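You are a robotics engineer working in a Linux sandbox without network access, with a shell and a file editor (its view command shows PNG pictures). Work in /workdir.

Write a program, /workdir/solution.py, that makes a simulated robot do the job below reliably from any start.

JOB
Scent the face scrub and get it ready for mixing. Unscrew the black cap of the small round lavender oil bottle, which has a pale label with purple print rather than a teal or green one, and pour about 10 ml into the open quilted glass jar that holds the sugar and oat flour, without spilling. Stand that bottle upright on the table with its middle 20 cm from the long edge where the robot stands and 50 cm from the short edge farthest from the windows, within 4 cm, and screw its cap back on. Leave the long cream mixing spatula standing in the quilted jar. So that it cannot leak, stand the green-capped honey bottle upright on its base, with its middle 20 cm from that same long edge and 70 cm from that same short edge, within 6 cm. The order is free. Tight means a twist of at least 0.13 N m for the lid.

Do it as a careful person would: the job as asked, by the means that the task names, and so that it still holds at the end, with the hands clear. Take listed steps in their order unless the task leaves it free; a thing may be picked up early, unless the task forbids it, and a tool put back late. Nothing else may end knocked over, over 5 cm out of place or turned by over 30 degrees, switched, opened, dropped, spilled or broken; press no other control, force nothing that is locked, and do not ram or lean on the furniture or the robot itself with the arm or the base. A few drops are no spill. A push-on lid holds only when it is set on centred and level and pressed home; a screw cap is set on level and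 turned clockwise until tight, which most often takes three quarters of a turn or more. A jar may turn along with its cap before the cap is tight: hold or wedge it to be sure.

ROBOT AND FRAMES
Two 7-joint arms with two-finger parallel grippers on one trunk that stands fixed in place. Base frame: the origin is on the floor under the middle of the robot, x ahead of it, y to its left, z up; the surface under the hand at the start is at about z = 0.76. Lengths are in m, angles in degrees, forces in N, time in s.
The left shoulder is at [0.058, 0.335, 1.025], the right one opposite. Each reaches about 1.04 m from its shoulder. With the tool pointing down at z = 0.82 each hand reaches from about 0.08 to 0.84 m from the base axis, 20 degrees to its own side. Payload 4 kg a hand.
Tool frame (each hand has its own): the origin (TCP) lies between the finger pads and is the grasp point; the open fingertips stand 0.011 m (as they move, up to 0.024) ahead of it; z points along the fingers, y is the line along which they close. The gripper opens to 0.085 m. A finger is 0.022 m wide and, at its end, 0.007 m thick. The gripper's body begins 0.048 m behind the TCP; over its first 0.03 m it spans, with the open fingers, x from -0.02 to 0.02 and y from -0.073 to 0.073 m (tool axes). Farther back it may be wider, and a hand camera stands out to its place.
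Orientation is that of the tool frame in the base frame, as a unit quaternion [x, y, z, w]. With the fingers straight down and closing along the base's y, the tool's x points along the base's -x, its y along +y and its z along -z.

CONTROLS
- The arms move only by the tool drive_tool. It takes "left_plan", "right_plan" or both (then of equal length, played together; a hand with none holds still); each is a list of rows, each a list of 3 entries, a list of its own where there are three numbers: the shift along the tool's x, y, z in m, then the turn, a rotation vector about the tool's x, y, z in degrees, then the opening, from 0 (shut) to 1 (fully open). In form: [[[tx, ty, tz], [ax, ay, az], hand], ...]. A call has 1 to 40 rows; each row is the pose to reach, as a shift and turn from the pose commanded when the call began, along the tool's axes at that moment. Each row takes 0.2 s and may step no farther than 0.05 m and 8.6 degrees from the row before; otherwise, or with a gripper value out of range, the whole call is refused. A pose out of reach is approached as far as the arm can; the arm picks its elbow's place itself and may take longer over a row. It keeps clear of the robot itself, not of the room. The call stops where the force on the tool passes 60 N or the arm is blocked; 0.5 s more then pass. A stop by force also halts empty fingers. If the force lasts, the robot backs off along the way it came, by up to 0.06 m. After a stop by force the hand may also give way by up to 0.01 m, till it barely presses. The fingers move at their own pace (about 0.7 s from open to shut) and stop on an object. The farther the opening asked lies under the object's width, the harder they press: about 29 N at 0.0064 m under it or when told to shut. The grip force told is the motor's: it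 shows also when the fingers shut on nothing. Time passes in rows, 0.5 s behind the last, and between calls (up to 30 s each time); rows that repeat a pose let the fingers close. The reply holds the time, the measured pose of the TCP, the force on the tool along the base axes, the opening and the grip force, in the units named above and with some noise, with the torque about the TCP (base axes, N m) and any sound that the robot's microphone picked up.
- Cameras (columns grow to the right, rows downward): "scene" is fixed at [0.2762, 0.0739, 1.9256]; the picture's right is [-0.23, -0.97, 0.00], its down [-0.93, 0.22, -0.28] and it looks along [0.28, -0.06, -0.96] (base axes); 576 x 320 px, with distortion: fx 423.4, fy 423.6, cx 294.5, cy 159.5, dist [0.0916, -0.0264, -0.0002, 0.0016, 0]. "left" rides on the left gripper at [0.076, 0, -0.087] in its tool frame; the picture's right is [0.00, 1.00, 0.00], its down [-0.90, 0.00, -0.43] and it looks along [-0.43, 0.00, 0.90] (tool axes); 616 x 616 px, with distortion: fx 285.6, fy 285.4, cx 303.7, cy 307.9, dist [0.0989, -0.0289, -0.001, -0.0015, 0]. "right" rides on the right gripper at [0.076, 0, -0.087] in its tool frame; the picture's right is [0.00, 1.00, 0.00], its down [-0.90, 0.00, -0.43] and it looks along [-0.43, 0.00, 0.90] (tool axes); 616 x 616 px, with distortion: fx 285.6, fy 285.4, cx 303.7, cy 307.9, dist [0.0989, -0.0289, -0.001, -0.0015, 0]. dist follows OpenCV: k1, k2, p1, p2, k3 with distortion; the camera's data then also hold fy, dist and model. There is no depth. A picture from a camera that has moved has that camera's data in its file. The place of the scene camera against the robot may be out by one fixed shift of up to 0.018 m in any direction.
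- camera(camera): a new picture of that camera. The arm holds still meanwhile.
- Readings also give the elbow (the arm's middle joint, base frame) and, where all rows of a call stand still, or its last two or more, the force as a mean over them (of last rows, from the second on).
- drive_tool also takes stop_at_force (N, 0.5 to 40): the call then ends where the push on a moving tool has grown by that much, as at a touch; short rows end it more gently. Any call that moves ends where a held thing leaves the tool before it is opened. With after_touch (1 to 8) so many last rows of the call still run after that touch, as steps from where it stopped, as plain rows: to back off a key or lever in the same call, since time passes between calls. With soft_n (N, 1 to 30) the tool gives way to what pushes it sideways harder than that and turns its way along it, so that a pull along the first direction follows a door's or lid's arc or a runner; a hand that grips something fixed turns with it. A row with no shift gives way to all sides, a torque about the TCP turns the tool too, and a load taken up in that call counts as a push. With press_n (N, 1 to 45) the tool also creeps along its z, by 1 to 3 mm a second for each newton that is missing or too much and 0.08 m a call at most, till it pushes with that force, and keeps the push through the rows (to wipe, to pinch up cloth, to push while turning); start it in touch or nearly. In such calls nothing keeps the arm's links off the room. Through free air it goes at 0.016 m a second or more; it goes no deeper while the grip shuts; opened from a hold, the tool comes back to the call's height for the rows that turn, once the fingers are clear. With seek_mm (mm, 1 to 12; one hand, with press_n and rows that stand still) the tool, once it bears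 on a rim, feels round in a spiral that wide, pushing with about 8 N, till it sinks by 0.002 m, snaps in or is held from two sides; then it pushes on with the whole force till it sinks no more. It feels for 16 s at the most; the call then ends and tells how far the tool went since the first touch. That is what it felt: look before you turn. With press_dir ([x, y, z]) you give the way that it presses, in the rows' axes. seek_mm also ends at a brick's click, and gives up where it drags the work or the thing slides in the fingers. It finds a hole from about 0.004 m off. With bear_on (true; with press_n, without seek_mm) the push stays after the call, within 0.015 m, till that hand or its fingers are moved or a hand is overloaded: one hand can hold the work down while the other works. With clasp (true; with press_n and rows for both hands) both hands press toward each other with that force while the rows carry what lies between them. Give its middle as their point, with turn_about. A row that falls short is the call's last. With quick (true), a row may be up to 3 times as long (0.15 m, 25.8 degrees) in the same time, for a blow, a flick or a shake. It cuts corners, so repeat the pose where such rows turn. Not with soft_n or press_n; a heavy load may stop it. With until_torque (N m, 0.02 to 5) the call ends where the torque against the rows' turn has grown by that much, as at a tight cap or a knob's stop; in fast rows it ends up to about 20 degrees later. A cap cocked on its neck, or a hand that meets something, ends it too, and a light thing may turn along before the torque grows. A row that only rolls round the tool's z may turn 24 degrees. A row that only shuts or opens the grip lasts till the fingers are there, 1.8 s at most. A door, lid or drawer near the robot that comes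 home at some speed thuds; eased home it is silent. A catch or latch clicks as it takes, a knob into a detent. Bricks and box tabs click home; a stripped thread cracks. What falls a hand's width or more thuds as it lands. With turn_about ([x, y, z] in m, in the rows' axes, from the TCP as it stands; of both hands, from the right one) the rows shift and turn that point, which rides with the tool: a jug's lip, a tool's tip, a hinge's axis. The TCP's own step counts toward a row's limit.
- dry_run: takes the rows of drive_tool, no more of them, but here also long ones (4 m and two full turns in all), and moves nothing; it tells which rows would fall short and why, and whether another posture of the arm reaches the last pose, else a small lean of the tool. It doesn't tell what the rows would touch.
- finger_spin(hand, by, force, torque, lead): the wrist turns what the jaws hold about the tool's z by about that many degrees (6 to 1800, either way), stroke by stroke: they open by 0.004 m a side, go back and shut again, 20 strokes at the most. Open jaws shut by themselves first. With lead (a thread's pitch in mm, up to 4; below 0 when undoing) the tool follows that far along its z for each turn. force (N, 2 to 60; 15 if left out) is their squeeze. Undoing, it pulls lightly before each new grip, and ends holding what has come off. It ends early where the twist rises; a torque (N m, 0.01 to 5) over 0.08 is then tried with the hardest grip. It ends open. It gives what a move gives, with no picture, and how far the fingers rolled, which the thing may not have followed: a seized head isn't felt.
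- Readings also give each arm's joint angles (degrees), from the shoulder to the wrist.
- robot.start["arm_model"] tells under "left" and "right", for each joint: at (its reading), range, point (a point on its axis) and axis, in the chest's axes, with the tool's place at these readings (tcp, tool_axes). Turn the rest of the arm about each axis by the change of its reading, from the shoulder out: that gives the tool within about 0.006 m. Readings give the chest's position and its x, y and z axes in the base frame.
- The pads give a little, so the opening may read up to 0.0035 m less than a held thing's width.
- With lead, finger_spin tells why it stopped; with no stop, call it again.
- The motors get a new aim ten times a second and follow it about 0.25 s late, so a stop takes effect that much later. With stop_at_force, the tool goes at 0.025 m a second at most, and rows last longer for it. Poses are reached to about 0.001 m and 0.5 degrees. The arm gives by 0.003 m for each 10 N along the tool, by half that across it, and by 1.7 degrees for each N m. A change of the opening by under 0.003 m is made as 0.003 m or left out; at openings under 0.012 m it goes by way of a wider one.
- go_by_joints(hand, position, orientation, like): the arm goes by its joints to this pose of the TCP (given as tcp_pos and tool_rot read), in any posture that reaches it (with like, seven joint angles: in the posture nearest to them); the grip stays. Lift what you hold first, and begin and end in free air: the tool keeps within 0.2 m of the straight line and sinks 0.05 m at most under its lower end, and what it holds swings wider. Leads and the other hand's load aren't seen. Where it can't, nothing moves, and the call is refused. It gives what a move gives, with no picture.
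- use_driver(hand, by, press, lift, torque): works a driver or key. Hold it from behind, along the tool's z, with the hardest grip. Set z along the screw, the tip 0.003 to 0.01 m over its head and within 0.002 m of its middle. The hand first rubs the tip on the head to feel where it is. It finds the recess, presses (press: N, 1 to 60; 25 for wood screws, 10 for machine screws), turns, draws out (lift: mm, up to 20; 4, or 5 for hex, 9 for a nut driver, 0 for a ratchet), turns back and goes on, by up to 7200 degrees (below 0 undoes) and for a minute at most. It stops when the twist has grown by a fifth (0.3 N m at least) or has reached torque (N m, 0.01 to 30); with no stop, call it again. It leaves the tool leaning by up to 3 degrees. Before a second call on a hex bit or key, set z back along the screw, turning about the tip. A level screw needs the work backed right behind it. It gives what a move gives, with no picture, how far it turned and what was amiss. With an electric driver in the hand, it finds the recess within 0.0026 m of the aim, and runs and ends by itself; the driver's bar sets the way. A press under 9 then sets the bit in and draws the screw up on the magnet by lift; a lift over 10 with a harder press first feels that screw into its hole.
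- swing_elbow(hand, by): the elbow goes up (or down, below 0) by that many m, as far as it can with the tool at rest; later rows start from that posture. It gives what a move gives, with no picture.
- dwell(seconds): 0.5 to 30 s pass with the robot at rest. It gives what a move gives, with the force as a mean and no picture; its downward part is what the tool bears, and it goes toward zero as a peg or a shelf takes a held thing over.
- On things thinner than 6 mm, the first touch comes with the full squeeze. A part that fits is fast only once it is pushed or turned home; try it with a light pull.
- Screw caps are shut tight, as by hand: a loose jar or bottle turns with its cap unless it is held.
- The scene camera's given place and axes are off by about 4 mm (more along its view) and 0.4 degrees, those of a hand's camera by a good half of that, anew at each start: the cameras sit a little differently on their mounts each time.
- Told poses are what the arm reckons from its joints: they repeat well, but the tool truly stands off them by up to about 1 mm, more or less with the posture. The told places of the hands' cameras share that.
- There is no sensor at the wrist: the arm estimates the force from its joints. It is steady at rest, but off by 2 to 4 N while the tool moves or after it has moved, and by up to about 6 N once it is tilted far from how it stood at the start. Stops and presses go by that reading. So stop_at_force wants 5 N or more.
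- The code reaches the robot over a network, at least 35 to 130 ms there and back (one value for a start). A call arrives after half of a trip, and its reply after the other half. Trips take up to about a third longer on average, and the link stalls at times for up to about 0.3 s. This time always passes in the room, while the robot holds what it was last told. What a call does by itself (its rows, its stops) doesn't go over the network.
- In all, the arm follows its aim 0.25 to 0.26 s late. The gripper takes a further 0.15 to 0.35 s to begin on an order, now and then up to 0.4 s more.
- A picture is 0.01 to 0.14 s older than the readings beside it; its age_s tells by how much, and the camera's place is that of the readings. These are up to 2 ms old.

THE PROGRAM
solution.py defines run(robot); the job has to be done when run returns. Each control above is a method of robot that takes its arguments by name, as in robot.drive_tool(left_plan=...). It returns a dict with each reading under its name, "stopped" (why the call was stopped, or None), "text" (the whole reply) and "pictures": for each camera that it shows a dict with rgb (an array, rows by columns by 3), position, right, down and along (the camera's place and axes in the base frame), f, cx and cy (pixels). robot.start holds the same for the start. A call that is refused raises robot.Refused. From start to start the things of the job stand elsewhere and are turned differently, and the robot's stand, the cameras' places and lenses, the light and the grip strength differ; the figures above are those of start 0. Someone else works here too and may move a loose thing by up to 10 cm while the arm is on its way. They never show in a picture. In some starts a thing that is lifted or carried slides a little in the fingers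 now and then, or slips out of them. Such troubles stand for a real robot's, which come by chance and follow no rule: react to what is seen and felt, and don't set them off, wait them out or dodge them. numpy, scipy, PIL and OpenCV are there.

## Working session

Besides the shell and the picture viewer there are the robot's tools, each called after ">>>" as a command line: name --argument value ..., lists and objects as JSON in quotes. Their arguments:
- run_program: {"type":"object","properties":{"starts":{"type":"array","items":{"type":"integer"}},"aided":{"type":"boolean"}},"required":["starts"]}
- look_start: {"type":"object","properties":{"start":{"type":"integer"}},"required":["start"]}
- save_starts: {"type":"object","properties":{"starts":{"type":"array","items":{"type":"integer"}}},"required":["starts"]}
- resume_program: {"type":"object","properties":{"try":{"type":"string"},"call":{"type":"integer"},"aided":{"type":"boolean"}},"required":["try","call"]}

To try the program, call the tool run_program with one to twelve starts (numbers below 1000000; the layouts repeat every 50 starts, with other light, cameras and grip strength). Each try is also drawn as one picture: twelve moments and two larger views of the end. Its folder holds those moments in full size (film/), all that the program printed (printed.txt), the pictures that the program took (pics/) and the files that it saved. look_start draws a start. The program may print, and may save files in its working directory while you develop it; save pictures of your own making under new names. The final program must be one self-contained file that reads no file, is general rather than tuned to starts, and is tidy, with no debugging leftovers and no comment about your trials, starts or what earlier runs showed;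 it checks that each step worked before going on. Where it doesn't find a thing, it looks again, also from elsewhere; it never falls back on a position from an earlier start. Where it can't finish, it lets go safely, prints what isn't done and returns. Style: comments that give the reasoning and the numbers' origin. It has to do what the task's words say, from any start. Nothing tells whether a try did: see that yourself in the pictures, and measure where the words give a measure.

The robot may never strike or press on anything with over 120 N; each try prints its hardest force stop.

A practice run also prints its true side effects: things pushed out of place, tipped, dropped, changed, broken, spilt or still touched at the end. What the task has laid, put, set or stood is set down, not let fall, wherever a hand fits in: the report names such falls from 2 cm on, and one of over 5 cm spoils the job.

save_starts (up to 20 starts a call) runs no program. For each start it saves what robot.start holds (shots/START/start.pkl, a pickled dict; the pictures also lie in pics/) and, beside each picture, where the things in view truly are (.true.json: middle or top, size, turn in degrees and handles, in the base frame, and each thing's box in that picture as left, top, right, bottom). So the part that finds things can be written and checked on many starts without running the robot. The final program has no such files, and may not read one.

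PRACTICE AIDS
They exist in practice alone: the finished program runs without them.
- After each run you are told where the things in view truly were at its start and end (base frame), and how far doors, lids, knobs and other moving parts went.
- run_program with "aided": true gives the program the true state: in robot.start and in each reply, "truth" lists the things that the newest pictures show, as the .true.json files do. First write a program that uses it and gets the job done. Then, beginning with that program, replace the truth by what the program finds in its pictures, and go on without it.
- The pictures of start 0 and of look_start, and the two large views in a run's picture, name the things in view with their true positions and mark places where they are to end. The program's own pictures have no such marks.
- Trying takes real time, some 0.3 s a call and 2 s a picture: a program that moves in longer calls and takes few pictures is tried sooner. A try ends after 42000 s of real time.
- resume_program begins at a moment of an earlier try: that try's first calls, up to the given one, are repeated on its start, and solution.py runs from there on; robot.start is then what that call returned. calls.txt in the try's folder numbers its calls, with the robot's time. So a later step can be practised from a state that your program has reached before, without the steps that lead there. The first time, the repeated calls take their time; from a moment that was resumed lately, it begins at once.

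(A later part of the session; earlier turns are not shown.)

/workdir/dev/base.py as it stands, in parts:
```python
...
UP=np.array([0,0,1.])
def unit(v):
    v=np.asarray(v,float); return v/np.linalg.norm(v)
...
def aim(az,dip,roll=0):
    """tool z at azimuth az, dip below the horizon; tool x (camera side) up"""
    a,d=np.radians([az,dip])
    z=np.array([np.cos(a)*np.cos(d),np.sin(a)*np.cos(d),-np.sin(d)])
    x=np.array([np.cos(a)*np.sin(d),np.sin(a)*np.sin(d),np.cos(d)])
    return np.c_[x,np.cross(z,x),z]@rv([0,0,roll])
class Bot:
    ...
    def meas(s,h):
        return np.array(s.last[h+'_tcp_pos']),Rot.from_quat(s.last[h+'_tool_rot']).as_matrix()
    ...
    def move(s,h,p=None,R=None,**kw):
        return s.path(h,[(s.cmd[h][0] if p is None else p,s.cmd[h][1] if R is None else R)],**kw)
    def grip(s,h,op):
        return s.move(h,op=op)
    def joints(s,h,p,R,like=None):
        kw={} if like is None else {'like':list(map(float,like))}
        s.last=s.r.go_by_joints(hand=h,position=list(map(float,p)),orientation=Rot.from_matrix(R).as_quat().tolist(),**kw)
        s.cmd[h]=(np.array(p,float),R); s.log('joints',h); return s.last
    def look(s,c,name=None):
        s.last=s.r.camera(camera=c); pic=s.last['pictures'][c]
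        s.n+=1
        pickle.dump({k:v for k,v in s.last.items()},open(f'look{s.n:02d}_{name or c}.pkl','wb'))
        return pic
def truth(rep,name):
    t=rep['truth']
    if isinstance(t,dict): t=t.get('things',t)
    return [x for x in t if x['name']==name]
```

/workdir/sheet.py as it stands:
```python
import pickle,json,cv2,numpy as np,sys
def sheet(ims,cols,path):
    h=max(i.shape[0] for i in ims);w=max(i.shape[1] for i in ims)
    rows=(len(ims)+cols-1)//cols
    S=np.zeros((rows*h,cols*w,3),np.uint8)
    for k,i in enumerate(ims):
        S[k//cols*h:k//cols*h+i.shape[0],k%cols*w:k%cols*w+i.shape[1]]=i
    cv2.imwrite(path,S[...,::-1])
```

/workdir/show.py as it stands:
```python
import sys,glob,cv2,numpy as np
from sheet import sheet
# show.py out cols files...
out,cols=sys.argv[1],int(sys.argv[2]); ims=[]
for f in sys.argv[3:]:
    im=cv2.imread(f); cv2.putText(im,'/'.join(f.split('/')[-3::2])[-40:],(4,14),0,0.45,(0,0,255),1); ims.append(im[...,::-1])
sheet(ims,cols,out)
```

View /workdir/v/a.png

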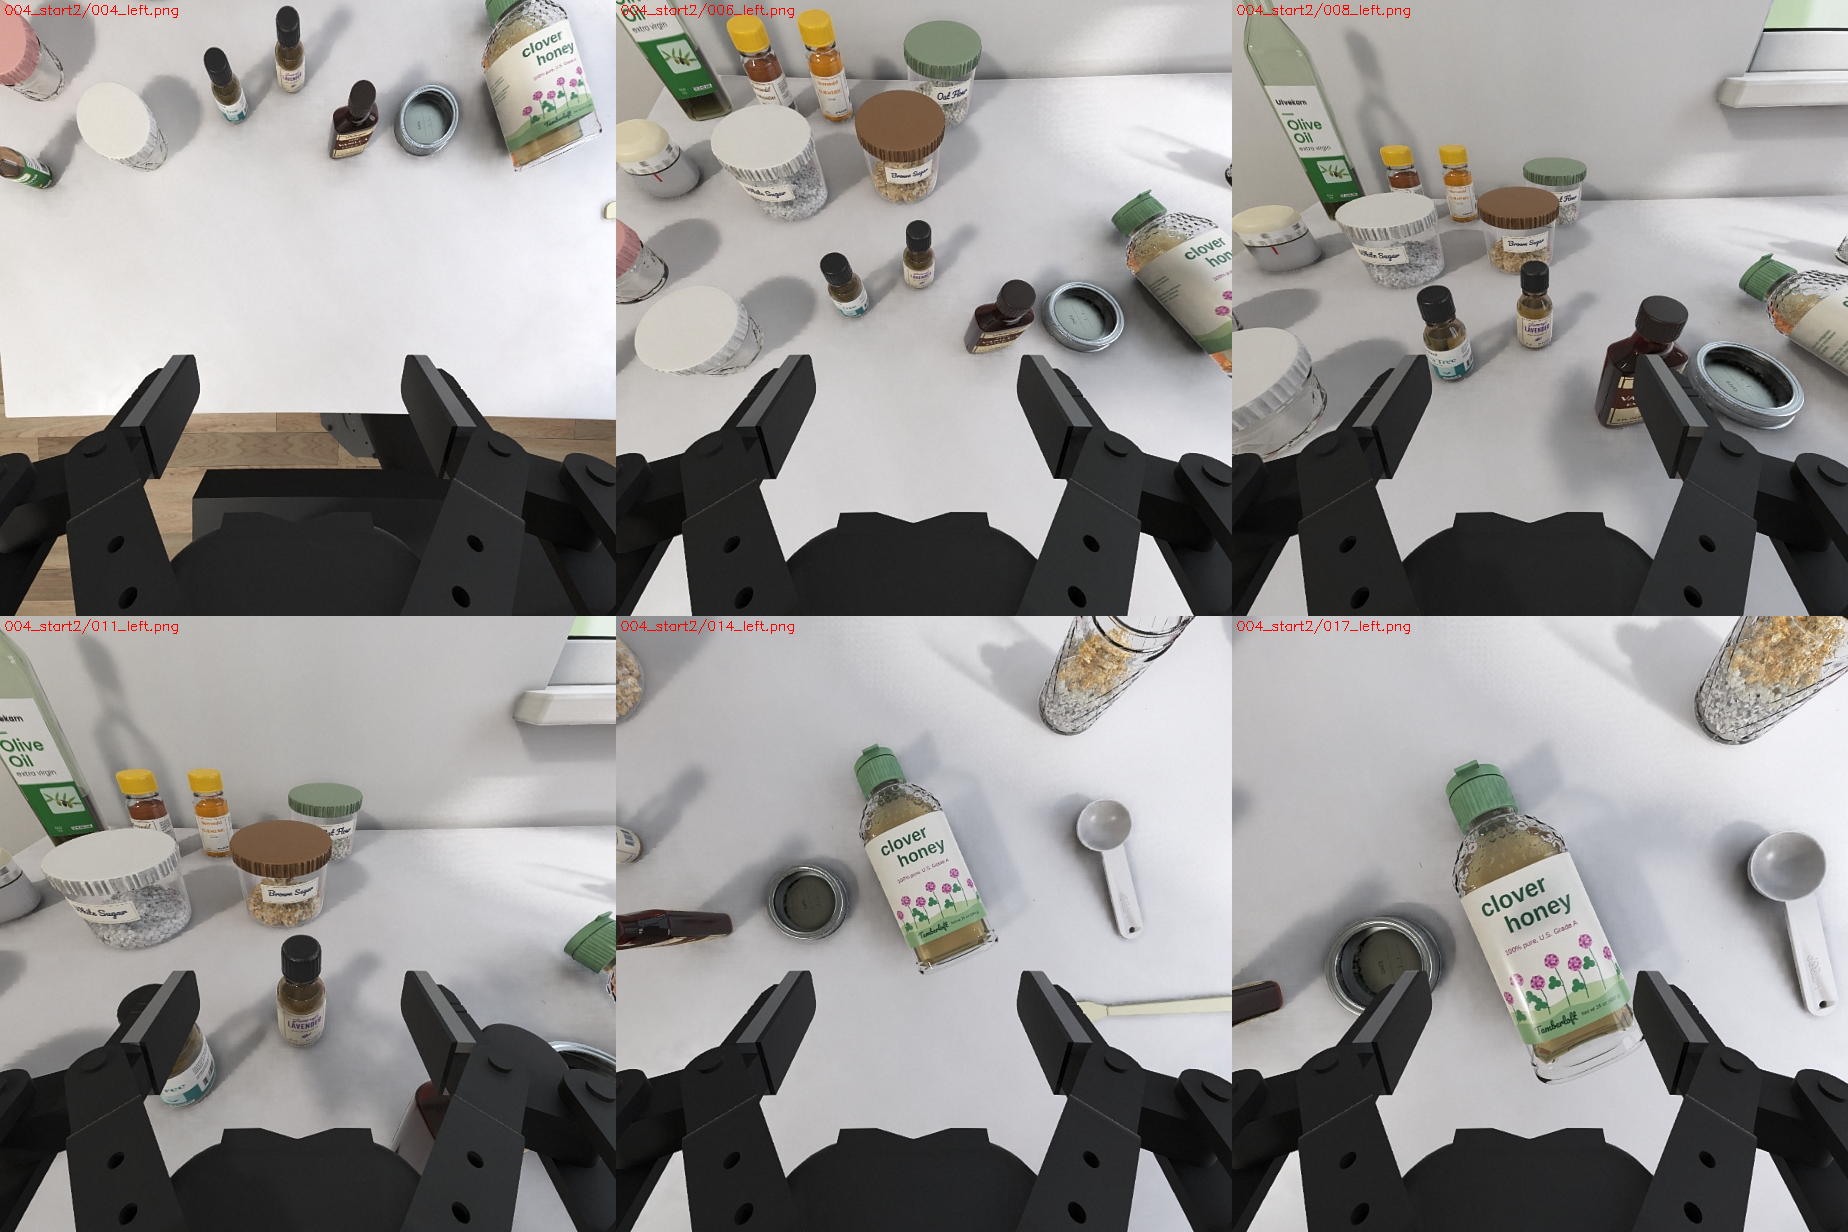

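View /workdir/v/b.png

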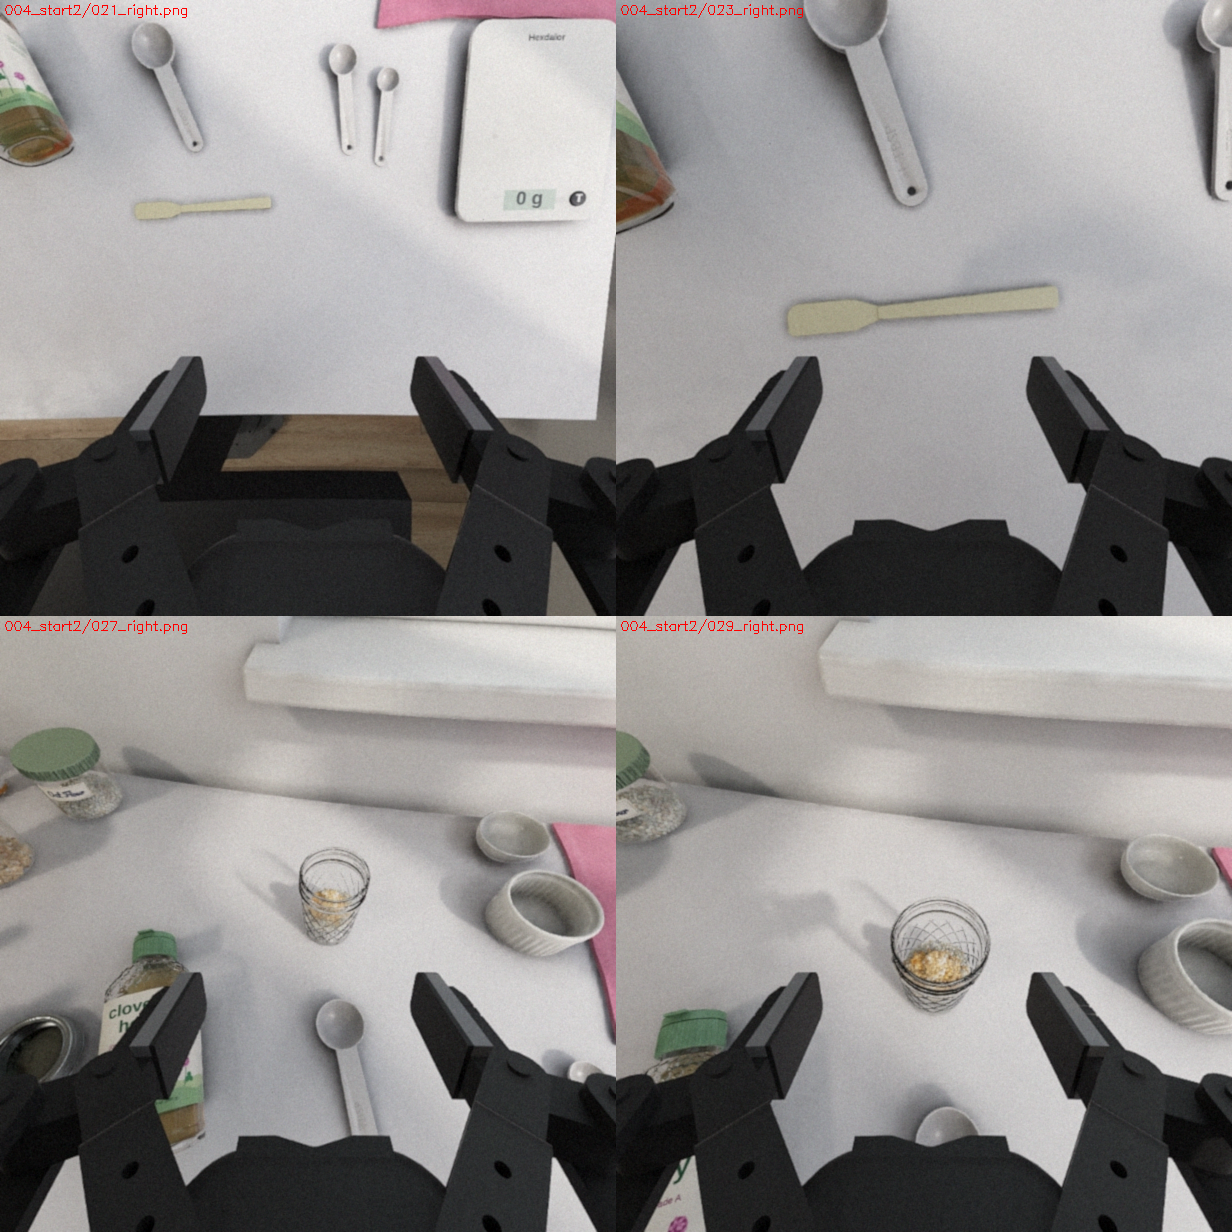

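```bash
cd /workdir; cat > dev/kin.py <<'E'
def axis_turn(a,t):
    K=np.array([[0,-a[2],a[1]],[a[2],0,-a[0]],[-a[1],a[0],0]])
    return np.eye(3)+np.sin(t)*K+(1-np.cos(t))*K@K
class Chain:
    def __init__(s,start,h):
        m=start['arm_model'][h]; c=np.array(start['chest position'])
        s.at=np.array(m['at']); s.rng=np.array(m['range']); s.pt=np.array(m['point'])+c
        s.ax=np.array([unit(a) for a in m['axis']]); s.tcp=np.array(m['tcp'])+c
        s.R=Rot.from_matrix(np.array(m['tool_axes']).T).as_matrix()
    def fk(s,q):
        R=np.eye(3); t=np.zeros(3); P=[];A=[]
        for a,p,d in zip(s.ax,s.pt,np.radians(np.asarray(q)-s.at)):
            P.append(R@p+t); A.append(R@a); r=axis_turn(a,d)
            t=t+R@(p-r@p); R=R@r
        return R@s.tcp+t,R@s.R,np.array(P),np.array(A)
    def ik(s,p,R,q,n=60):
        q=np.array(q,float)
        for i in range(n):
            c,C,P,A=s.fk(q)
            e=np.r_[p-c,0.3*Rot.from_matrix(R@C.T).as_rotvec()]
            J=np.r_[np.cross(A,c-P).T,0.3*A.T]
            Ji=J.T@np.linalg.inv(J@J.T+1e-4*np.eye(6))
            g=np.zeros(7); g[:3]=np.cross(A[:3],P[3]-P[:3])[:,2]*0.5*(i<n-10)
            d=Ji@e+(np.eye(7)-Ji@J)@g
            d*=min(1,0.3/np.abs(d).max())
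            q=np.clip(q+np.degrees(d),s.rng[:,0]+2,s.rng[:,1]-2)
        return q,np.linalg.norm(e)
E
cat > t1.py <<'E'
exec(open('dev/base.py').read()); exec(open('dev/kin.py').read())
np.set_printoptions(precision=3,suppress=True,linewidth=200)
st=pickle.load(open('shots/2/start.pkl','rb'))
K={h:Chain(st,h) for h in('left','right')}
import glob
for f in sorted(glob.glob('runs/004_start2/look*.pkl')):
    d=pickle.load(open(f,'rb'))
    for h in K:
        p,R,P,A=K[h].fk(d[h+'_joint angles'])
        print(h,p-d[h+'_tcp_pos'],np.degrees((Rot.from_matrix(R)*Rot.from_quat(d[h+'_tool_rot']).inv()).magnitude()),end=' ')
    print()
for h in K:
    p,R,P,A=K[h].fk(np.zeros(7)); print(h,p,R,P,A,sep='\n')
for h,p,R in [('right',[0.45,-0.3,1.05],aim(0,70)),('right',[0.5,0.1,0.92],aim(70,0)),('left',[0.5,0.1,0.97],aim(70,90)),('left',[0.5,0.1,0.97],aim(0,90)),('left',[0.5,0.1,0.97],aim(-110,90)),('left',[0.5,0.1,0.92],aim(-60,0)),('right',[0.87,-0.1,0.9],aim(15,20))]:
    print(h,K[h].ik(np.array(p),R,[0,20,0,100,0,30 if R[2,2]<-0.5 else -40,0]))
E
python3 t1.py
```

```text
Traceback (most recent call last):
  File "/workdir/t1.py", line 9, in <module>
    p,R,P,A=K[h].fk(d[h+'_joint angles'])
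                    ~^^^^^^^^^^^^^^^^^^^
KeyError: 'left_joint angles'
```

```bash
cd /workdir; python3 - <<'E'
s=open('t1.py').read()
a=s.index('for f in sorted'); b=s.index('for h in K:\n    p,R,P,A=K[h].fk(np.z')
open('t1.py','w').write(s[:a]+"print(pickle.load(open('runs/004_start2/look01_left.pkl','rb')).keys())\nprint(K['left'].fk([12.8, 57.7, 13.9, 128.1, -2.0, -79.4, -12.4])[0],K['right'].fk([-123.7, -47.0, -123.1, 101.4, -120.3, 24.2, 90.0])[0])\n"+s[b:])
E
python3 t1.py
```

```text
dict_keys(['stopped', 'text', 'taken', 'truth', 'pictures'])
[0.686 0.316 0.861] [ 0.722 -0.098  0.961]
left
[0.06  0.329 2.07 ]
[[-1. -0. -0.]
 [ 0. -1.  0.]
 [-0.  0.  1.]]
[[0.06  0.33  0.896]
 [0.06  0.336 1.025]
 [0.06  0.342 1.235]
 [0.06  0.335 1.446]
 [0.06  0.329 1.654]
 [0.06  0.329 1.76 ]
 [0.06  0.329 1.928]]
[[ 0.  0. -1.]
 [-0.  1.  0.]
 [ 0.  0.  1.]
 [ 0.  1.  0.]
 [-0.  0.  1.]
 [ 0.  1.  0.]
 [-0.  0.  1.]]
right
[ 0.06  -0.329  2.07 ]
[[-1.  0.  0.]
 [-0. -1. -0.]
 [ 0. -0.  1.]]
[[ 0.06  -0.33   0.896]
 [ 0.06  -0.335  1.025]
 [ 0.06  -0.342  1.235]
 [ 0.06  -0.335  1.446]
 [ 0.06  -0.329  1.654]
 [ 0.06  -0.329  1.76 ]
 [ 0.06  -0.329  1.928]]
[[ 0.  0.  1.]
 [-0.  1.  0.]
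 [ 0.  0. -1.]
 [ 0.  1. -0.]
 [-0. -0. -1.]
 [-0.  1.  0.]
 [-0.  0. -1.]]
right (array([  5.447,  -1.459,  -0.301, 110.918,   2.529,  50.657,  -7.01 ]), np.float64(4.81717942090263e-16))
right (array([ 22.592,  60.149,   0.225, 120.383,  47.523, -90.512,   0.251]), np.float64(7.30113607247225e-16))
left (array([ 33.52 ,  28.858,   9.646,  82.601,  -4.975,  68.961, -93.264]), np.float64(2.5656558706357035e-16))
left (array([ 28.33 ,  28.859,   1.409,  82.365,  -0.733,  68.789, -26.832]), np.float64(1.6199184403335352e-16))
left (array([ 19.916,  29.664, -12.121,  81.948,   6.385,  69.064,  77.223]), np.float64(2.9335622766521073e-16))
left (array([ -6.887,  61.87 ,   1.165, 133.449,  68.391, -96.737,  13.822]), np.float64(7.200816261227772e-16))
right (array([ 16.209,  57.451,   0.084,  83.879,  -2.048, -31.346,   1.276]), np.float64(3.98193528501375e-16))
```

```bash
cd /workdir; cat > dev/e2.py <<'E'
def tr(b,*names):
    for t in b.last.get('truth',[]):
        if any(n in t['name'] for n in names): print('   TRUTH',t)
def run(robot):
    b=Bot(robot); K={h:Chain(robot.start,h) for h in('left','right')}
    def J(h,p,R):
        q,e=K[h].ik(np.array(p),R,[0,20,0,100,0,30 if R[2,2]<-0.5 else -40,0]); print(q,e)
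        b.joints(h,p,R,q)
    L=np.array(truth(robot.start,'lavender oil bottle')[0]['centre'])
    Jr=np.array(truth(robot.start,'quilted glass jar')[0]['centre'])
    b.move('right',[0.45,-0.3,1.1])
    J('left',[0.5,0.3,1.05],aim(0,80))
    J('right',[0.5,-0.1,1.0],aim(70,0))
    c=np.array([L[0],L[1],0.85])
    b.move('left',c+[0,0,0.06],aim(30,90),op=0.5); b.look('left')
    b.move('left',c,step=0.02)
    b.grip('left',0); b.look('left')
    b.move('left',c+[0,0,0.13],step=0.02)
    B=np.array([0.52,0.1,0.89])  # base of bottle
    b.move('left',B+[0,0,0.09],aim(70,90)); b.look('left')
    Rh=aim(70,0); g=B+[0,0,0.022]-Rh[:,2]*0.005
    b.move('right',g-Rh[:,2]*0.12,Rh,op=0.7); b.look('right'); tr(b,'lavender','lid')
    b.move('right',g,step=0.02); b.look('right')
    b.grip('right',0); b.look('right'); b.look('scene'); tr(b,'lavender','lid')
    b.last=robot.finger_spin(hand='left',by=-720,force=30,lead=-3); print(b.last['text']); b.cmd['left']=b.meas('left'); b.op['left']=0
    b.look('right'); tr(b,'lavender','lid')
E
cat dev/base.py dev/kin.py dev/e2.py > solution.py; sed -i 's/s.last=s.r.camera(camera=c); pic=s.last\[.pictures.\]\[c\]/s.last={**s.last,**s.r.camera(camera=c)}; pic=s.last["pictures"][c]/' dev/base.py; cat dev/base.py dev/kin.py dev/e2.py > solution.py; grep -n "s.r.camera" solution.py
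```

```text
48:        s.last={**s.last,**s.r.camera(camera=c)}; pic=s.last["pictures"][c]
```

>>> run_program --starts '[2]' --aided true

```text
start 2: the program ran to its end; ended at 68 s after 20 calls; force stops 0; side effects: lavender oil is still touched; lavender oil/cap is still touched; picture: runs/005_start2/film.png
truly, at the start (base frame, m): lavender oil bottle middle [0.735, 0.315, 0.8], turned -80.0 degrees; quilted glass jar middle [0.872, -0.099, 0.811], turned 82.0 degrees; mixing spatula middle [0.585, -0.169, 0.762], turned 95.0 degrees; honey bottle middle [0.716, 0.041, 0.788], turned -66.0 degrees; large measuring spoon middle [0.715, -0.142, 0.769], turned 20.0 degrees; lid middle [0.615, 0.625, 0.834], turned -70.0 degrees
truly, at the end (base frame, m): lavender oil bottle middle [0.52, 0.101, 0.931], turned -38.0 degrees; quilted glass jar middle [0.872, -0.099, 0.811], turned 82.0 degrees; mixing spatula middle [0.585, -0.169, 0.762], turned 95.0 degrees; honey bottle middle [0.716, 0.041, 0.788], turned -66.0 degrees; lid middle [0.519, 0.101, 0.973], turned -118.0 degrees; vanilla cap middle [0.66, 0.245, 0.858], turned -78.0 degrees; metal screw band middle [0.685, 0.148, 0.768], turned -60.0 degrees; flat metal lid middle [0.685, 0.148, 0.761], turned -76.0 degrees; vanilla extract bottle middle [0.66, 0.245, 0.811], turned -78.0 degrees; honey cap middle [0.793, 0.075, 0.788], turned -66.0 degrees; large measuring spoon middle [0.715, -0.142, 0.769], turned 20.0 degrees; lid middle [0.7, 0.385, 0.834], turned -105.0 degrees; tea tree oil bottle middle [0.7, 0.385, 0.8], turned -105.0 degrees; gift jar lid middle [0.655, 0.5, 0.811], turned -90.0 degrees; brown sugar tub lid middle [0.885, 0.335, 0.832], turned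 -76.0 degrees; small gift jar middle [0.655, 0.5, 0.788], turned -90.0 degrees
truly, parts that move: honey flip lid turns from 0 (shut) to 165 (open) degrees: 0 at the start, 0 to 0 on the way, 0 at the end
89, 0.97]}
   TRUTH {'name': 'lid', 'centre': [0.52, 0.1, 0.965], 'size': [0.024, 0.024, 0.018], 'yaw': -40.0, 'tilt': 0, 'foot_top_z': [0.956, 0.974]}
   TRUTH {'name': 'flat metal lid', 'centre': [0.685, 0.148, 0.761], 'size': [0.068, 0.068, 0.002], 'yaw': -76.0, 'tilt': 0, 'foot_top_z': [0.76, 0.762]}
   TRUTH {'name': 'lid', 'centre': [0.7, 0.385, 0.834], 'size': [0.024, 0.024, 0.018], 'yaw': -105.0, 'tilt': 0, 'foot_top_z': [0.825, 0.843]}
   TRUTH {'name': 'gift jar lid', 'centre': [0.655, 0.5, 0.811], 'size': [0.074, 0.074, 0.016], 'yaw': -90.0, 'tilt': 0, 'foot_top_z': [0.803, 0.819]}
   TRUTH {'name': 'brown sugar tub lid', 'centre': [0.885, 0.335, 0.832], 'size': [0.096, 0.096, 0.014], 'yaw': -76.0, 'tilt': 0, 'foot_top_z': [0.825, 0.839]}
clock: 67.8
left_tcp_pos: [0.5202, 0.1005, 0.9885]
left_tool_rot: [0.088, 0.996, -0.003, 0.003]
left_ft_force: [1.0, 0.2, 0.0]
left_wrist_torque: [-0.09, 0.05, -0.17]
left_gripper_width: 0.0232
left_grasp_force: 30.7
left_joint angles: [54.5, 35.9, 50.5, 78.0, -27.8, 78.3, -174.0]
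left_elbow: [0.2121, 0.1297, 1.3629]
right_tcp_pos: [0.5185, 0.0959, 0.9131]
right_tool_rot: [0.579, 0.405, 0.579, -0.406]
right_ft_force: [-0.5, -1.6, -1.3]
right_wrist_torque: [-0.03, 0.14, -0.09]
right_gripper_width: 0.0308
right_grasp_force: 30.4
right_joint angles: [10.0, 62.9, -14.7, 116.8, 52.5, -79.0, 7.1]
right_elbow: [0.4291, -0.2701, 1.218]
chest position: [0.0001, 0.0001, 1.0249]
chest axes: [[1.0, 0.0, 0.0], [0.0, 1.0, 0.0], [0.0, 0.0, 1.0]]
fingers rolled: -281.0
strokes: 4
stopped: it has come off its thread and is still held
   TRUTH {'name': 'lavender oil bottle', 'centre': [0.52, 0.101, 0.931], 'size': [0.032, 0.032, 0.08], 'yaw': -38.0, 'tilt': 0, 'foot_top_z': [0.891, 0.971]}
   TRUTH {'name': 'lid', 'centre': [0.519, 0.101, 0.973], 'size': [0.024, 0.024, 0.018], 'yaw': -118.0, 'tilt': 0, 'foot_top_z': [0.964, 0.982]}
   TRUTH {'name': 'flat metal lid', 'centre': [0.685, 0.148, 0.761], 'size': [0.068, 0.068, 0.002], 'yaw': -76.0, 'tilt': 0, 'foot_top_z': [0.76, 0.762]}
   TRUTH {'name': 'lid', 'centre': [0.7, 0.385, 0.834], 'size': [0.024, 0.024, 0.018], 'yaw': -105.0, 'tilt': 0, 'foot_top_z': [0.825, 0.843]}
   TRUTH {'name': 'gift jar lid', 'centre': [0.655, 0.5, 0.811], 'size': [0.074, 0.074, 0.016], 'yaw': -90.0, 'tilt': 0, 'foot_top_z': [0.803, 0.819]}
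   TRUTH {'name': 'brown sugar tub lid', 'centre': [0.885, 0.335, 0.832], 'size': [0.096, 0.096, 0.014], 'yaw': -76.0, 'tilt': 0, 'foot_top_z': [0.825, 0.839]}
```

```bash
cd /workdir; grep -v TRUTH runs/005_start2/printed.txt | head -22| cut -c1-250; cat runs/005_start2/calls.txt; P=runs/005_start2/pics; ls $P/*.png; python3 show.py v/a.png 3 $(ls $P/*.png | grep -v 000_)
```

```text
move right t 1.9 p [ 0.4497 -0.2999  1.1002] err [-0.0003  0.0001  0.0002] 0.1 F [-0.6, 0.3, -0.4] T [0.09, 0.04, 0.09] w 0.0851 0.1 q [-9.8, 11.6, -17.6, 84.1, 3.4, 84.9, 172.1] None []
[ 4.94078387 11.47766951  0.86622068 93.72025285  0.59238811 64.83395517
 -4.31276184] 2.3182809507561026e-16
joints left t 8.9 p [0.5001 0.2999 1.05  ] err [ 0.0001 -0.0001  0.    ] 0.3 F [2.0, 2.1, 1.0] T [-0.19, 0.32, -0.16] w 0.0851 0.1 q [3.8, 11.7, -0.3, 93.4, 0.6, 65.2, -4.4] None []
[-10.20649937  46.84827097   0.39569081 127.1613384   80.50096952
 -89.3036509   -5.96093589] 4.416009722365954e-16
joints right t 20.8 p [ 0.5004 -0.0997  1.0002] err [0.0004 0.0003 0.0002] 0.1 F [0.5, -1.2, -1.2] T [-0.04, 0.12, -0.02] w 0.0851 0.0 q [-12.2, 47.0, -2.4, 127.2, 80.6, -87.4, -5.5] None []
move left t 22.9 p [0.7354 0.3152 0.91  ] err [0.0004 0.0002 0.    ] 0.2 F [1.8, 0.6, -0.5] T [-0.24, 0.1, -0.04] w 0.0426 0.0 q [2.8, 59.2, 6.6, 34.5, -5.8, 86.5, -29.0] None []
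move left t 24.2 p [0.7358 0.3154 0.8505] err [0.0008 0.0004 0.0005] 0.2 F [1.3, 1.4, 1.0] T [-0.16, 0.02, 0.15] w 0.0426 0.1 q [3.0, 61.0, 6.4, 41.5, -5.9, 77.6, -28.5] None []
move left t 26.0 p [0.7349 0.315  0.8498] err [-0.0001  0.     -0.0002] 0.2 F [0.8, 1.8, 0.0] T [-0.15, 0.03, 0.19] w 0.0236 30.7 q [3.1, 61.0, 6.4, 41.8, -5.9, 77.4, -28.5] None []
move left t 28.2 p [0.7344 0.315  0.9802] err [-0.0006  0.      0.0002] 0.2 F [1.6, 0.5, -0.9] T [0.02, 0.27, -0.13] w 0.0236 31.0 q [2.1, 60.0, 6.7, 19.9, -6.1, 100.2, -29.8] None []
move left t 30.5 p [0.5195 0.0999 0.9806] err [-0.0005 -0.0001  0.0006] 0.3 F [1.2, -0.7, -0.6] T [0.22, 0.1, 0.04] w 0.0236 30.9 q [35.1, 30.7, 14.2, 77.8, -7.3, 72.2, -90.7] None []
move right t 31.9 p [ 0.4764 -0.0174  0.9117] err [-0.0008  0.0001 -0.0003] 0.2 F [0.9, -1.8, -1.0] T [-0.14, 0.18, 0.25] w 0.0593 0.1 q [-2.0, 63.3, -7.4, 128.7, 67.7, -88.6, 13.2] None []
move right t 33.8 p [0.5185 0.0955 0.9116] err [ 0.0002  0.0002 -0.0004] 0.2 F [-0.5, -1.9, -2.2] T [0.07, 0.09, -0.07] w 0.0593 0.1 q [10.0, 63.3, -14.7, 116.7, 52.6, -79.3, 7.2] None []
move right t 36.1 p [0.5183 0.0953 0.912 ] err [ 0. -0.  0.] 0.1 F [-0.4, -1.9, -2.1] T [0.05, 0.07, -0.04] w 0.0312 30.4 q [10.0, 63.2, -14.7, 116.8, 52.5, -79.3, 7.3] None []
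clock: 67.8
left_tcp_pos: [0.5202, 0.1005, 0.9885]
left_tool_rot: [0.088, 0.996, -0.003, 0.003]
left_ft_force: [1.0, 0.2, 0.0]
left_wrist_torque: [-0.09, 0.05, -0.17]
left_gripper_width: 0.0232
left_grasp_force: 30.7
1 1.9 s drive_tool
2 8.9 s go_by_joints
3 20.8 s go_by_joints
4 22.9 s drive_tool
5 23.0 s camera
6 24.2 s drive_tool
7 26.0 s drive_tool
8 26.1 s camera
9 28.2 s drive_tool
10 30.5 s drive_tool
11 30.6 s camera
12 31.9 s drive_tool
13 32.0 s camera
14 33.8 s drive_tool
15 33.8 s camera
16 36.1 s drive_tool
17 36.2 s camera
18 36.3 s camera
19 67.8 s finger_spin
20 67.8 s camera
runs/005_start2/pics/000_left.png
runs/005_start2/pics/000_right.png
runs/005_start2/pics/000_scene.png
runs/005_start2/pics/007_left.png
runs/005_start2/pics/011_left.png
runs/005_start2/pics/014_left.png
runs/005_start2/pics/017_right.png
runs/005_start2/pics/019_right.png
runs/005_start2/pics/021_right.png
runs/005_start2/pics/022_scene.png
runs/005_start2/pics/025_right.png
```

View /workdir/v/a.png

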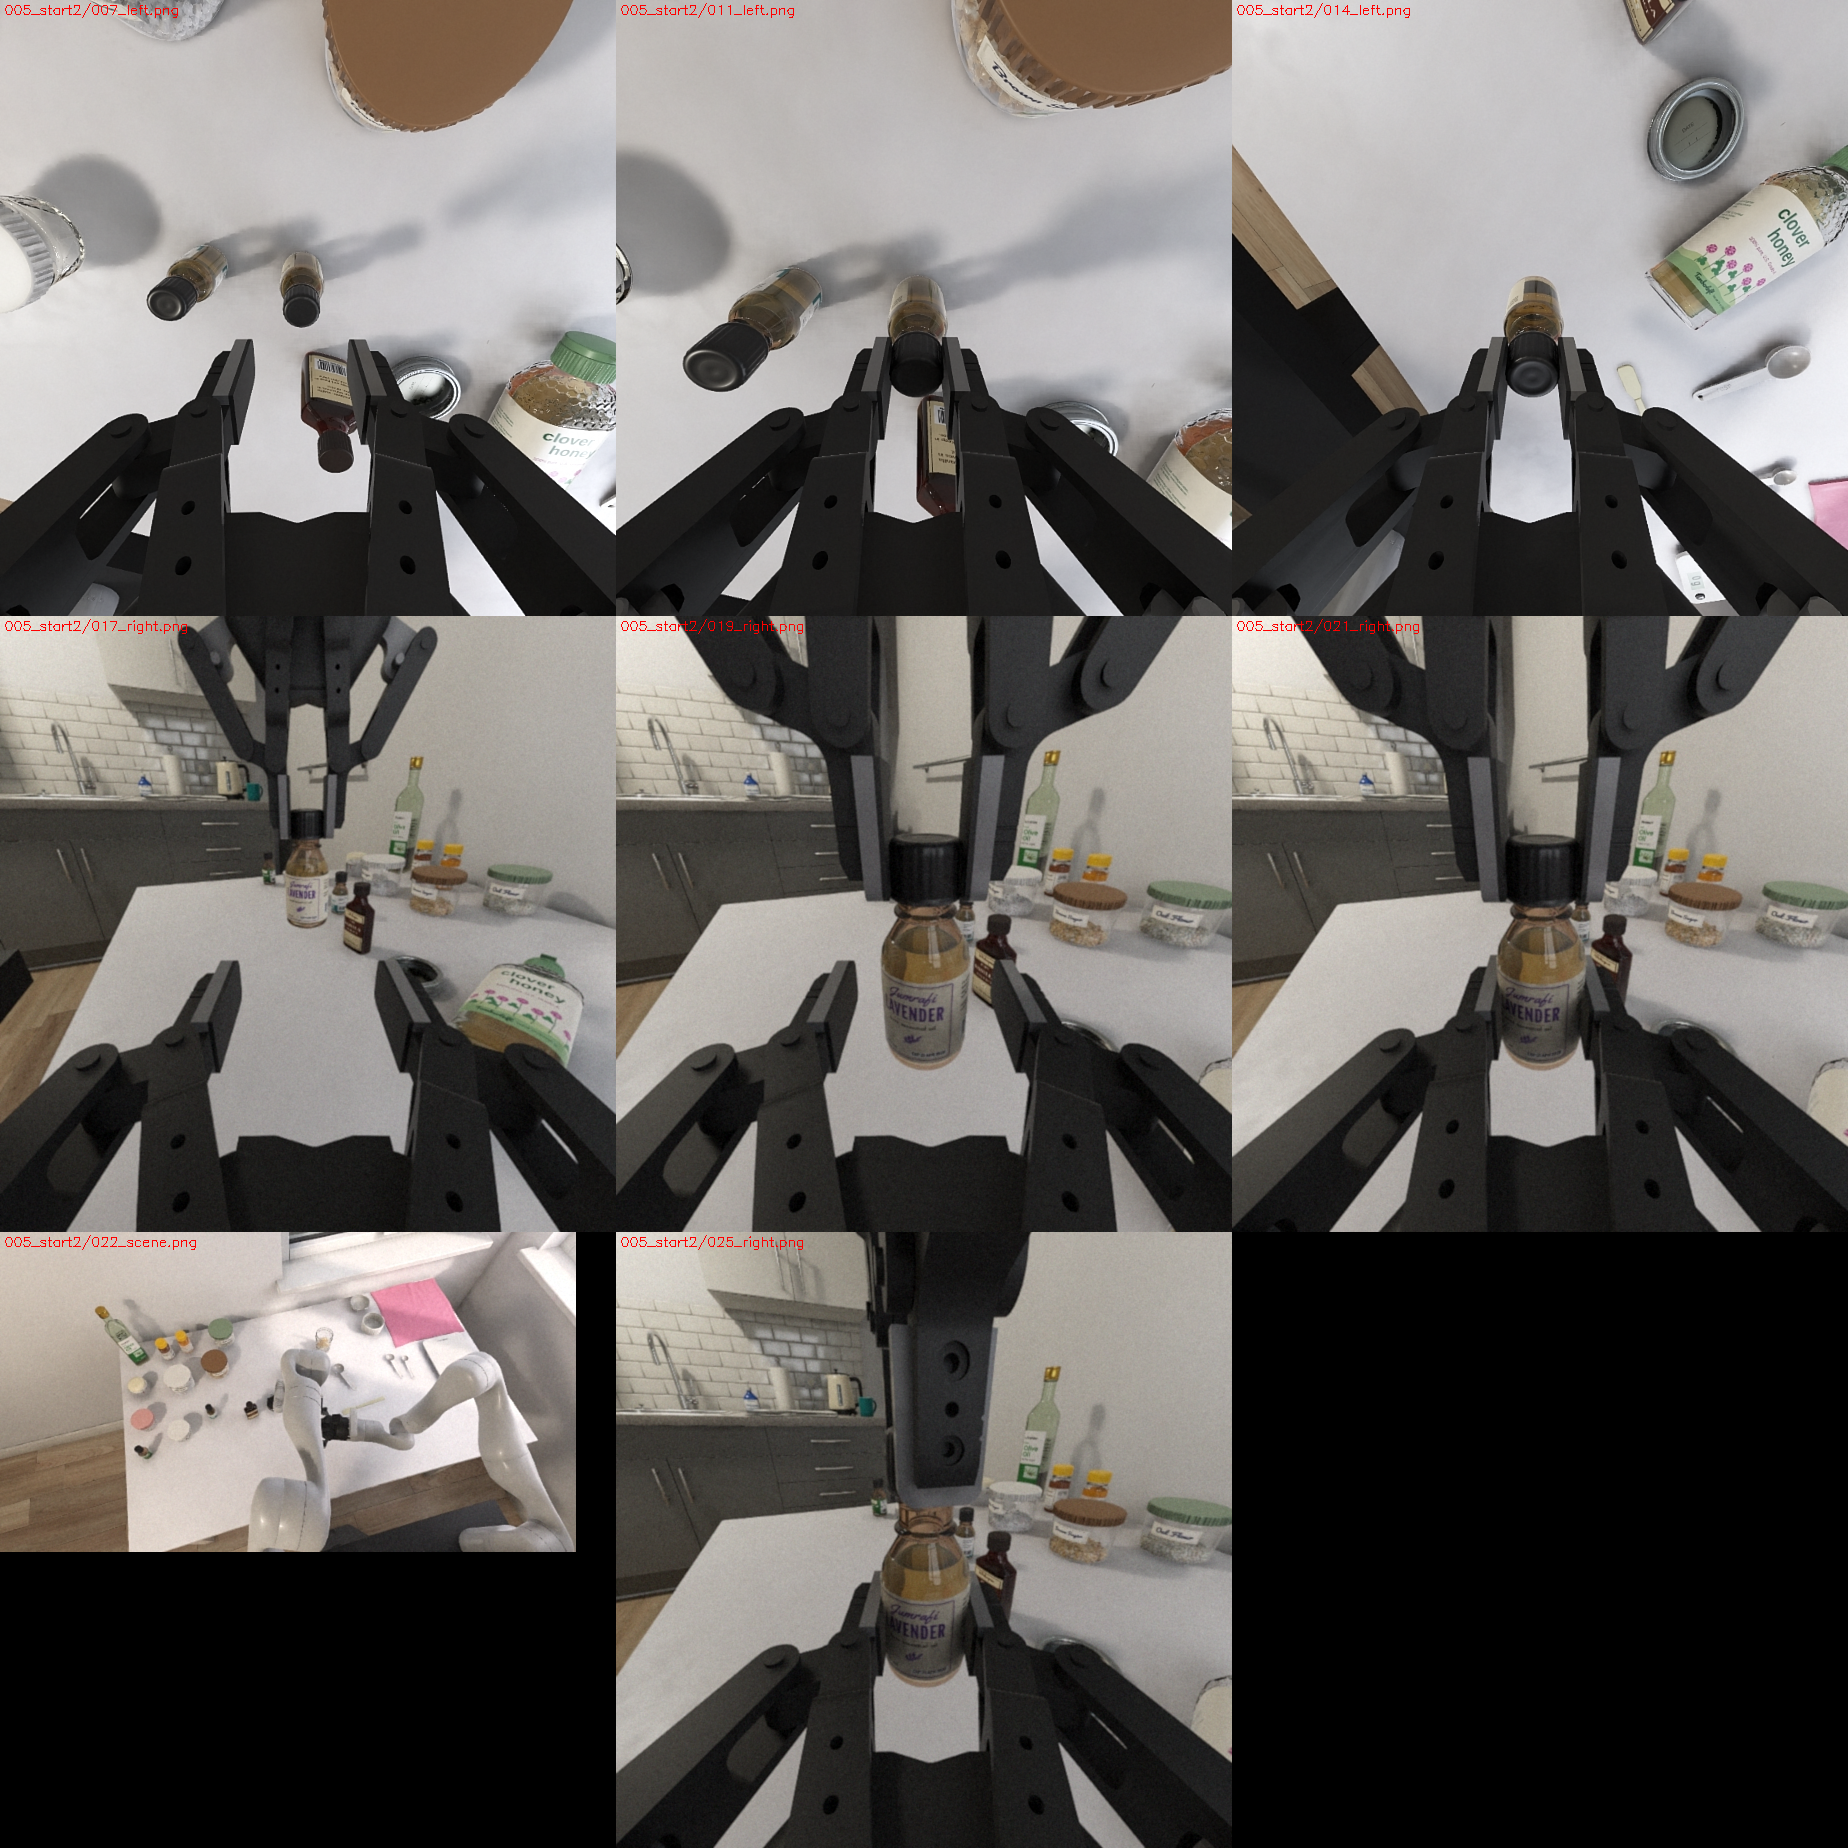

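```bash
cd /workdir; cat > dev/e3.py <<'E'
def tr(b,*names):
    for t in b.last.get('truth',[]):
        if any(n in t['name'] for n in names): print('   TRUTH',t)
def pourpose(J,az,dip,th,side=1):
    phi=np.degrees(np.arccos(np.cos(np.radians(th))/np.cos(np.radians(dip))))
    R=aim(az,dip,side*phi); u=R[:,0]
    dn=unit(-UP+u*u[2]); h=unit([u[0],u[1],0])
    lip=np.array([J[0],J[1],0.861])-h*0.005+UP*(0.016+0.028/np.tan(np.radians(min(th,90))))
    return lip-dn*0.009-u*0.058-R[:,2]*0.005,R
def run(robot):
    r=robot.dwell(seconds=0.5); robot.start.update(r)
    b=Bot(robot); b.op={'left':0,'right':0}
    Jr=np.array([0.872,-0.099,0.811])
    b.move('left',b.cmd['left'][0]+[0,0,0.06],step=0.02); b.look('right')
    b.move('left',[0.55,0.3,1.08],aim(0,90))
    b.move('right',[0.55,0.0,0.93],aim(30,15)); b.look('right')
    p,R=pourpose(Jr,15,15,45)
    b.move('right',p+[-0.05,0,0.04],aim(15,15)); b.look('right')
    b.move('left',[0.76,0.0,0.93],aim(-40,25)); 
    b.move('right',p,R,turn=4)
    for th in list(range(50,66,5))+list(range(67,86,2)):
        p,R=pourpose(Jr,15,15,th)
        b.move('right',p,R,turn=2); print(th,b.last['text'].split('chest axes')[1][50:])
        b.look('right')
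        if th in(65,73,77,81): b.look('left')
        r=robot.dwell(seconds=1.0); print(r['text'].split('chest axes')[1][50:]); 
        tr(b,'lavender','quilted')
    p,R=pourpose(Jr,15,15,45); b.move('right',p,R);  b.look('right')
    b.move('right',p+[-0.05,0,0.04],aim(15,0)); b.look('right')
E
cat dev/base.py dev/kin.py dev/e3.py > solution.py
```

```text
(no output)
```

>>> resume_program --try "005_start2" --call 20 --aided true

```text
start 2: the program ran to its end; ended at 126 s after 60 calls; force stops 0; side effects: lavender oil is still touched; lavender oil/cap is still touched; something was spilt; picture: runs/006_start2/film.png
truly, at the start (base frame, m): lavender oil bottle middle [0.735, 0.315, 0.8], turned -80.0 degrees; quilted glass jar middle [0.872, -0.099, 0.811], turned 82.0 degrees; mixing spatula middle [0.585, -0.169, 0.762], turned 95.0 degrees; honey bottle middle [0.716, 0.041, 0.788], turned -66.0 degrees; large measuring spoon middle [0.715, -0.142, 0.769], turned 20.0 degrees; lid middle [0.615, 0.625, 0.834], turned -70.0 degrees
truly, at the end (base frame, m): lavender oil bottle middle [0.795, -0.058, 0.928], turned -93.0 degrees; quilted glass jar middle [0.879, -0.104, 0.811], turned 78.0 degrees; mixing spatula middle [0.585, -0.169, 0.762], turned 95.0 degrees; honey bottle middle [0.716, 0.041, 0.788], turned -66.0 degrees; lid middle [0.773, -0.004, 0.928], turned 44.0 degrees; honey cap middle [0.793, 0.075, 0.788], turned -66.0 degrees; ramekin middle [0.915, -0.33, 0.783], turned -90.0 degrees; medium measuring spoon middle [0.709, -0.35, 0.766], turned 7.0 degrees; brown sugar tub lid middle [0.885, 0.335, 0.832], turned -76.0 degrees; brown sugar tub middle [0.885, 0.335, 0.798], turned -76.0 degrees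; small measuring spoon middle [0.691, -0.399, 0.765], turned -2.0 degrees; dip dish middle [1.035, -0.32, 0.775], turned -90.0 degrees; oat flour tub lid middle [1.025, 0.285, 0.832], turned -70.0 degrees; lid middle [0.7, 0.385, 0.834], turned -105.0 degrees; oat flour tub middle [1.025, 0.285, 0.798], turned -70.0 degrees; tea tree oil bottle middle [0.7, 0.385, 0.8], turned -105.0 degrees
truly, parts that move: honey flip lid turns from 0 (shut) to 165 (open) degrees: 0 at the start, 0 to 0 on the way, 0 at the end
 [0.76, 0.861]}
move right t 112.9 p [ 0.8475 -0.0402  0.8811] err [-0.0002 -0.0005 -0.0004] 0.2 F [0.0, -2.3, -3.5] T [0.01, -0.08, 0.3] w 0.0308 31.1 q [1.4, 70.2, -40.2, 84.2, -14.4, -49.2, -33.2] None []
79 0]]
0]]
   TRUTH {'name': 'lavender oil bottle', 'centre': [0.857, -0.056, 0.883], 'size': [0.032, 0.032, 0.08], 'yaw': -146.0, 'tilt': 79, 'foot_top_z': [0.854, 0.913]}
   TRUTH {'name': 'quilted glass jar', 'centre': [0.879, -0.104, 0.811], 'size': [0.066, 0.066, 0.101], 'yaw': 78.0, 'tilt': 0, 'foot_top_z': [0.76, 0.861]}
move right t 115.5 p [ 0.8481 -0.0399  0.8818] err [-0.0002 -0.0004 -0.0007] 0.4 F [-1.2, -2.6, -5.9] T [0.04, -0.29, 0.3] w 0.0308 30.5 q [1.1, 70.7, -41.0, 84.2, -13.9, -49.8, -34.7] None []
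81 0.0, 1.0]]
0]]
   TRUTH {'name': 'lavender oil bottle', 'centre': [0.858, -0.055, 0.884], 'size': [0.032, 0.032, 0.08], 'yaw': -149.0, 'tilt': 81, 'foot_top_z': [0.856, 0.912]}
   TRUTH {'name': 'quilted glass jar', 'centre': [0.879, -0.104, 0.811], 'size': [0.066, 0.066, 0.101], 'yaw': 78.0, 'tilt': 0, 'foot_top_z': [0.76, 0.861]}
move right t 118.3 p [ 0.8483 -0.0396  0.8828] err [-0.0005 -0.0003 -0.0008] 0.7 F [-2.1, -1.5, -6.1] T [-0.18, -0.29, 0.25] w 0.0308 30.6 q [0.4, 71.5, -42.7, 84.1, -13.7, -50.5, -34.8] None []
83 0]]
0]]
   TRUTH {'name': 'lavender oil bottle', 'centre': [0.858, -0.055, 0.884], 'size': [0.032, 0.032, 0.08], 'yaw': -152.0, 'tilt': 83, 'foot_top_z': [0.857, 0.911]}
   TRUTH {'name': 'quilted glass jar', 'centre': [0.879, -0.104, 0.811], 'size': [0.066, 0.066, 0.101], 'yaw': 78.0, 'tilt': 0, 'foot_top_z': [0.76, 0.861]}
move right t 120.9 p [ 0.8487 -0.0396  0.8831] err [-0.0007 -0.0003 -0.0016] 1.0 F [-2.4, -1.3, -7.2] T [-0.24, -0.33, 0.38] w 0.0308 30.8 q [0.1, 71.8, -43.4, 84.0, -13.6, -50.7, -35.9] None []
85 0]]
0]]
   TRUTH {'name': 'lavender oil bottle', 'centre': [0.858, -0.055, 0.884], 'size': [0.032, 0.032, 0.08], 'yaw': -155.0, 'tilt': 84, 'foot_top_z': [0.858, 0.91]}
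   TRUTH {'name': 'quilted glass jar', 'centre': [0.879, -0.104, 0.811], 'size': [0.066, 0.066, 0.101], 'yaw': 78.0, 'tilt': 0, 'foot_top_z': [0.76, 0.861]}
move right t 124.4 p [ 0.8436 -0.0575  0.8773] err [ 0.0029 -0.0024  0.0057] 0.9 F [2.5, -2.0, 1.4] T [0.13, 0.58, 0.05] w 0.0308 30.9 q [6.7, 65.0, -25.9, 86.7, -12.5, -47.2, -13.1] None []
move right t 126.4 p [ 0.7906 -0.0594  0.9096] err [-0.0001 -0.0043 -0.002 ] 0.3 F [-0.3, -5.5, -3.0] T [-0.36, 0.22, 0.36] w 0.0308 30.7 q [17.9, 64.5, -9.0, 98.4, -7.3, -73.5, 10.3] None []
```

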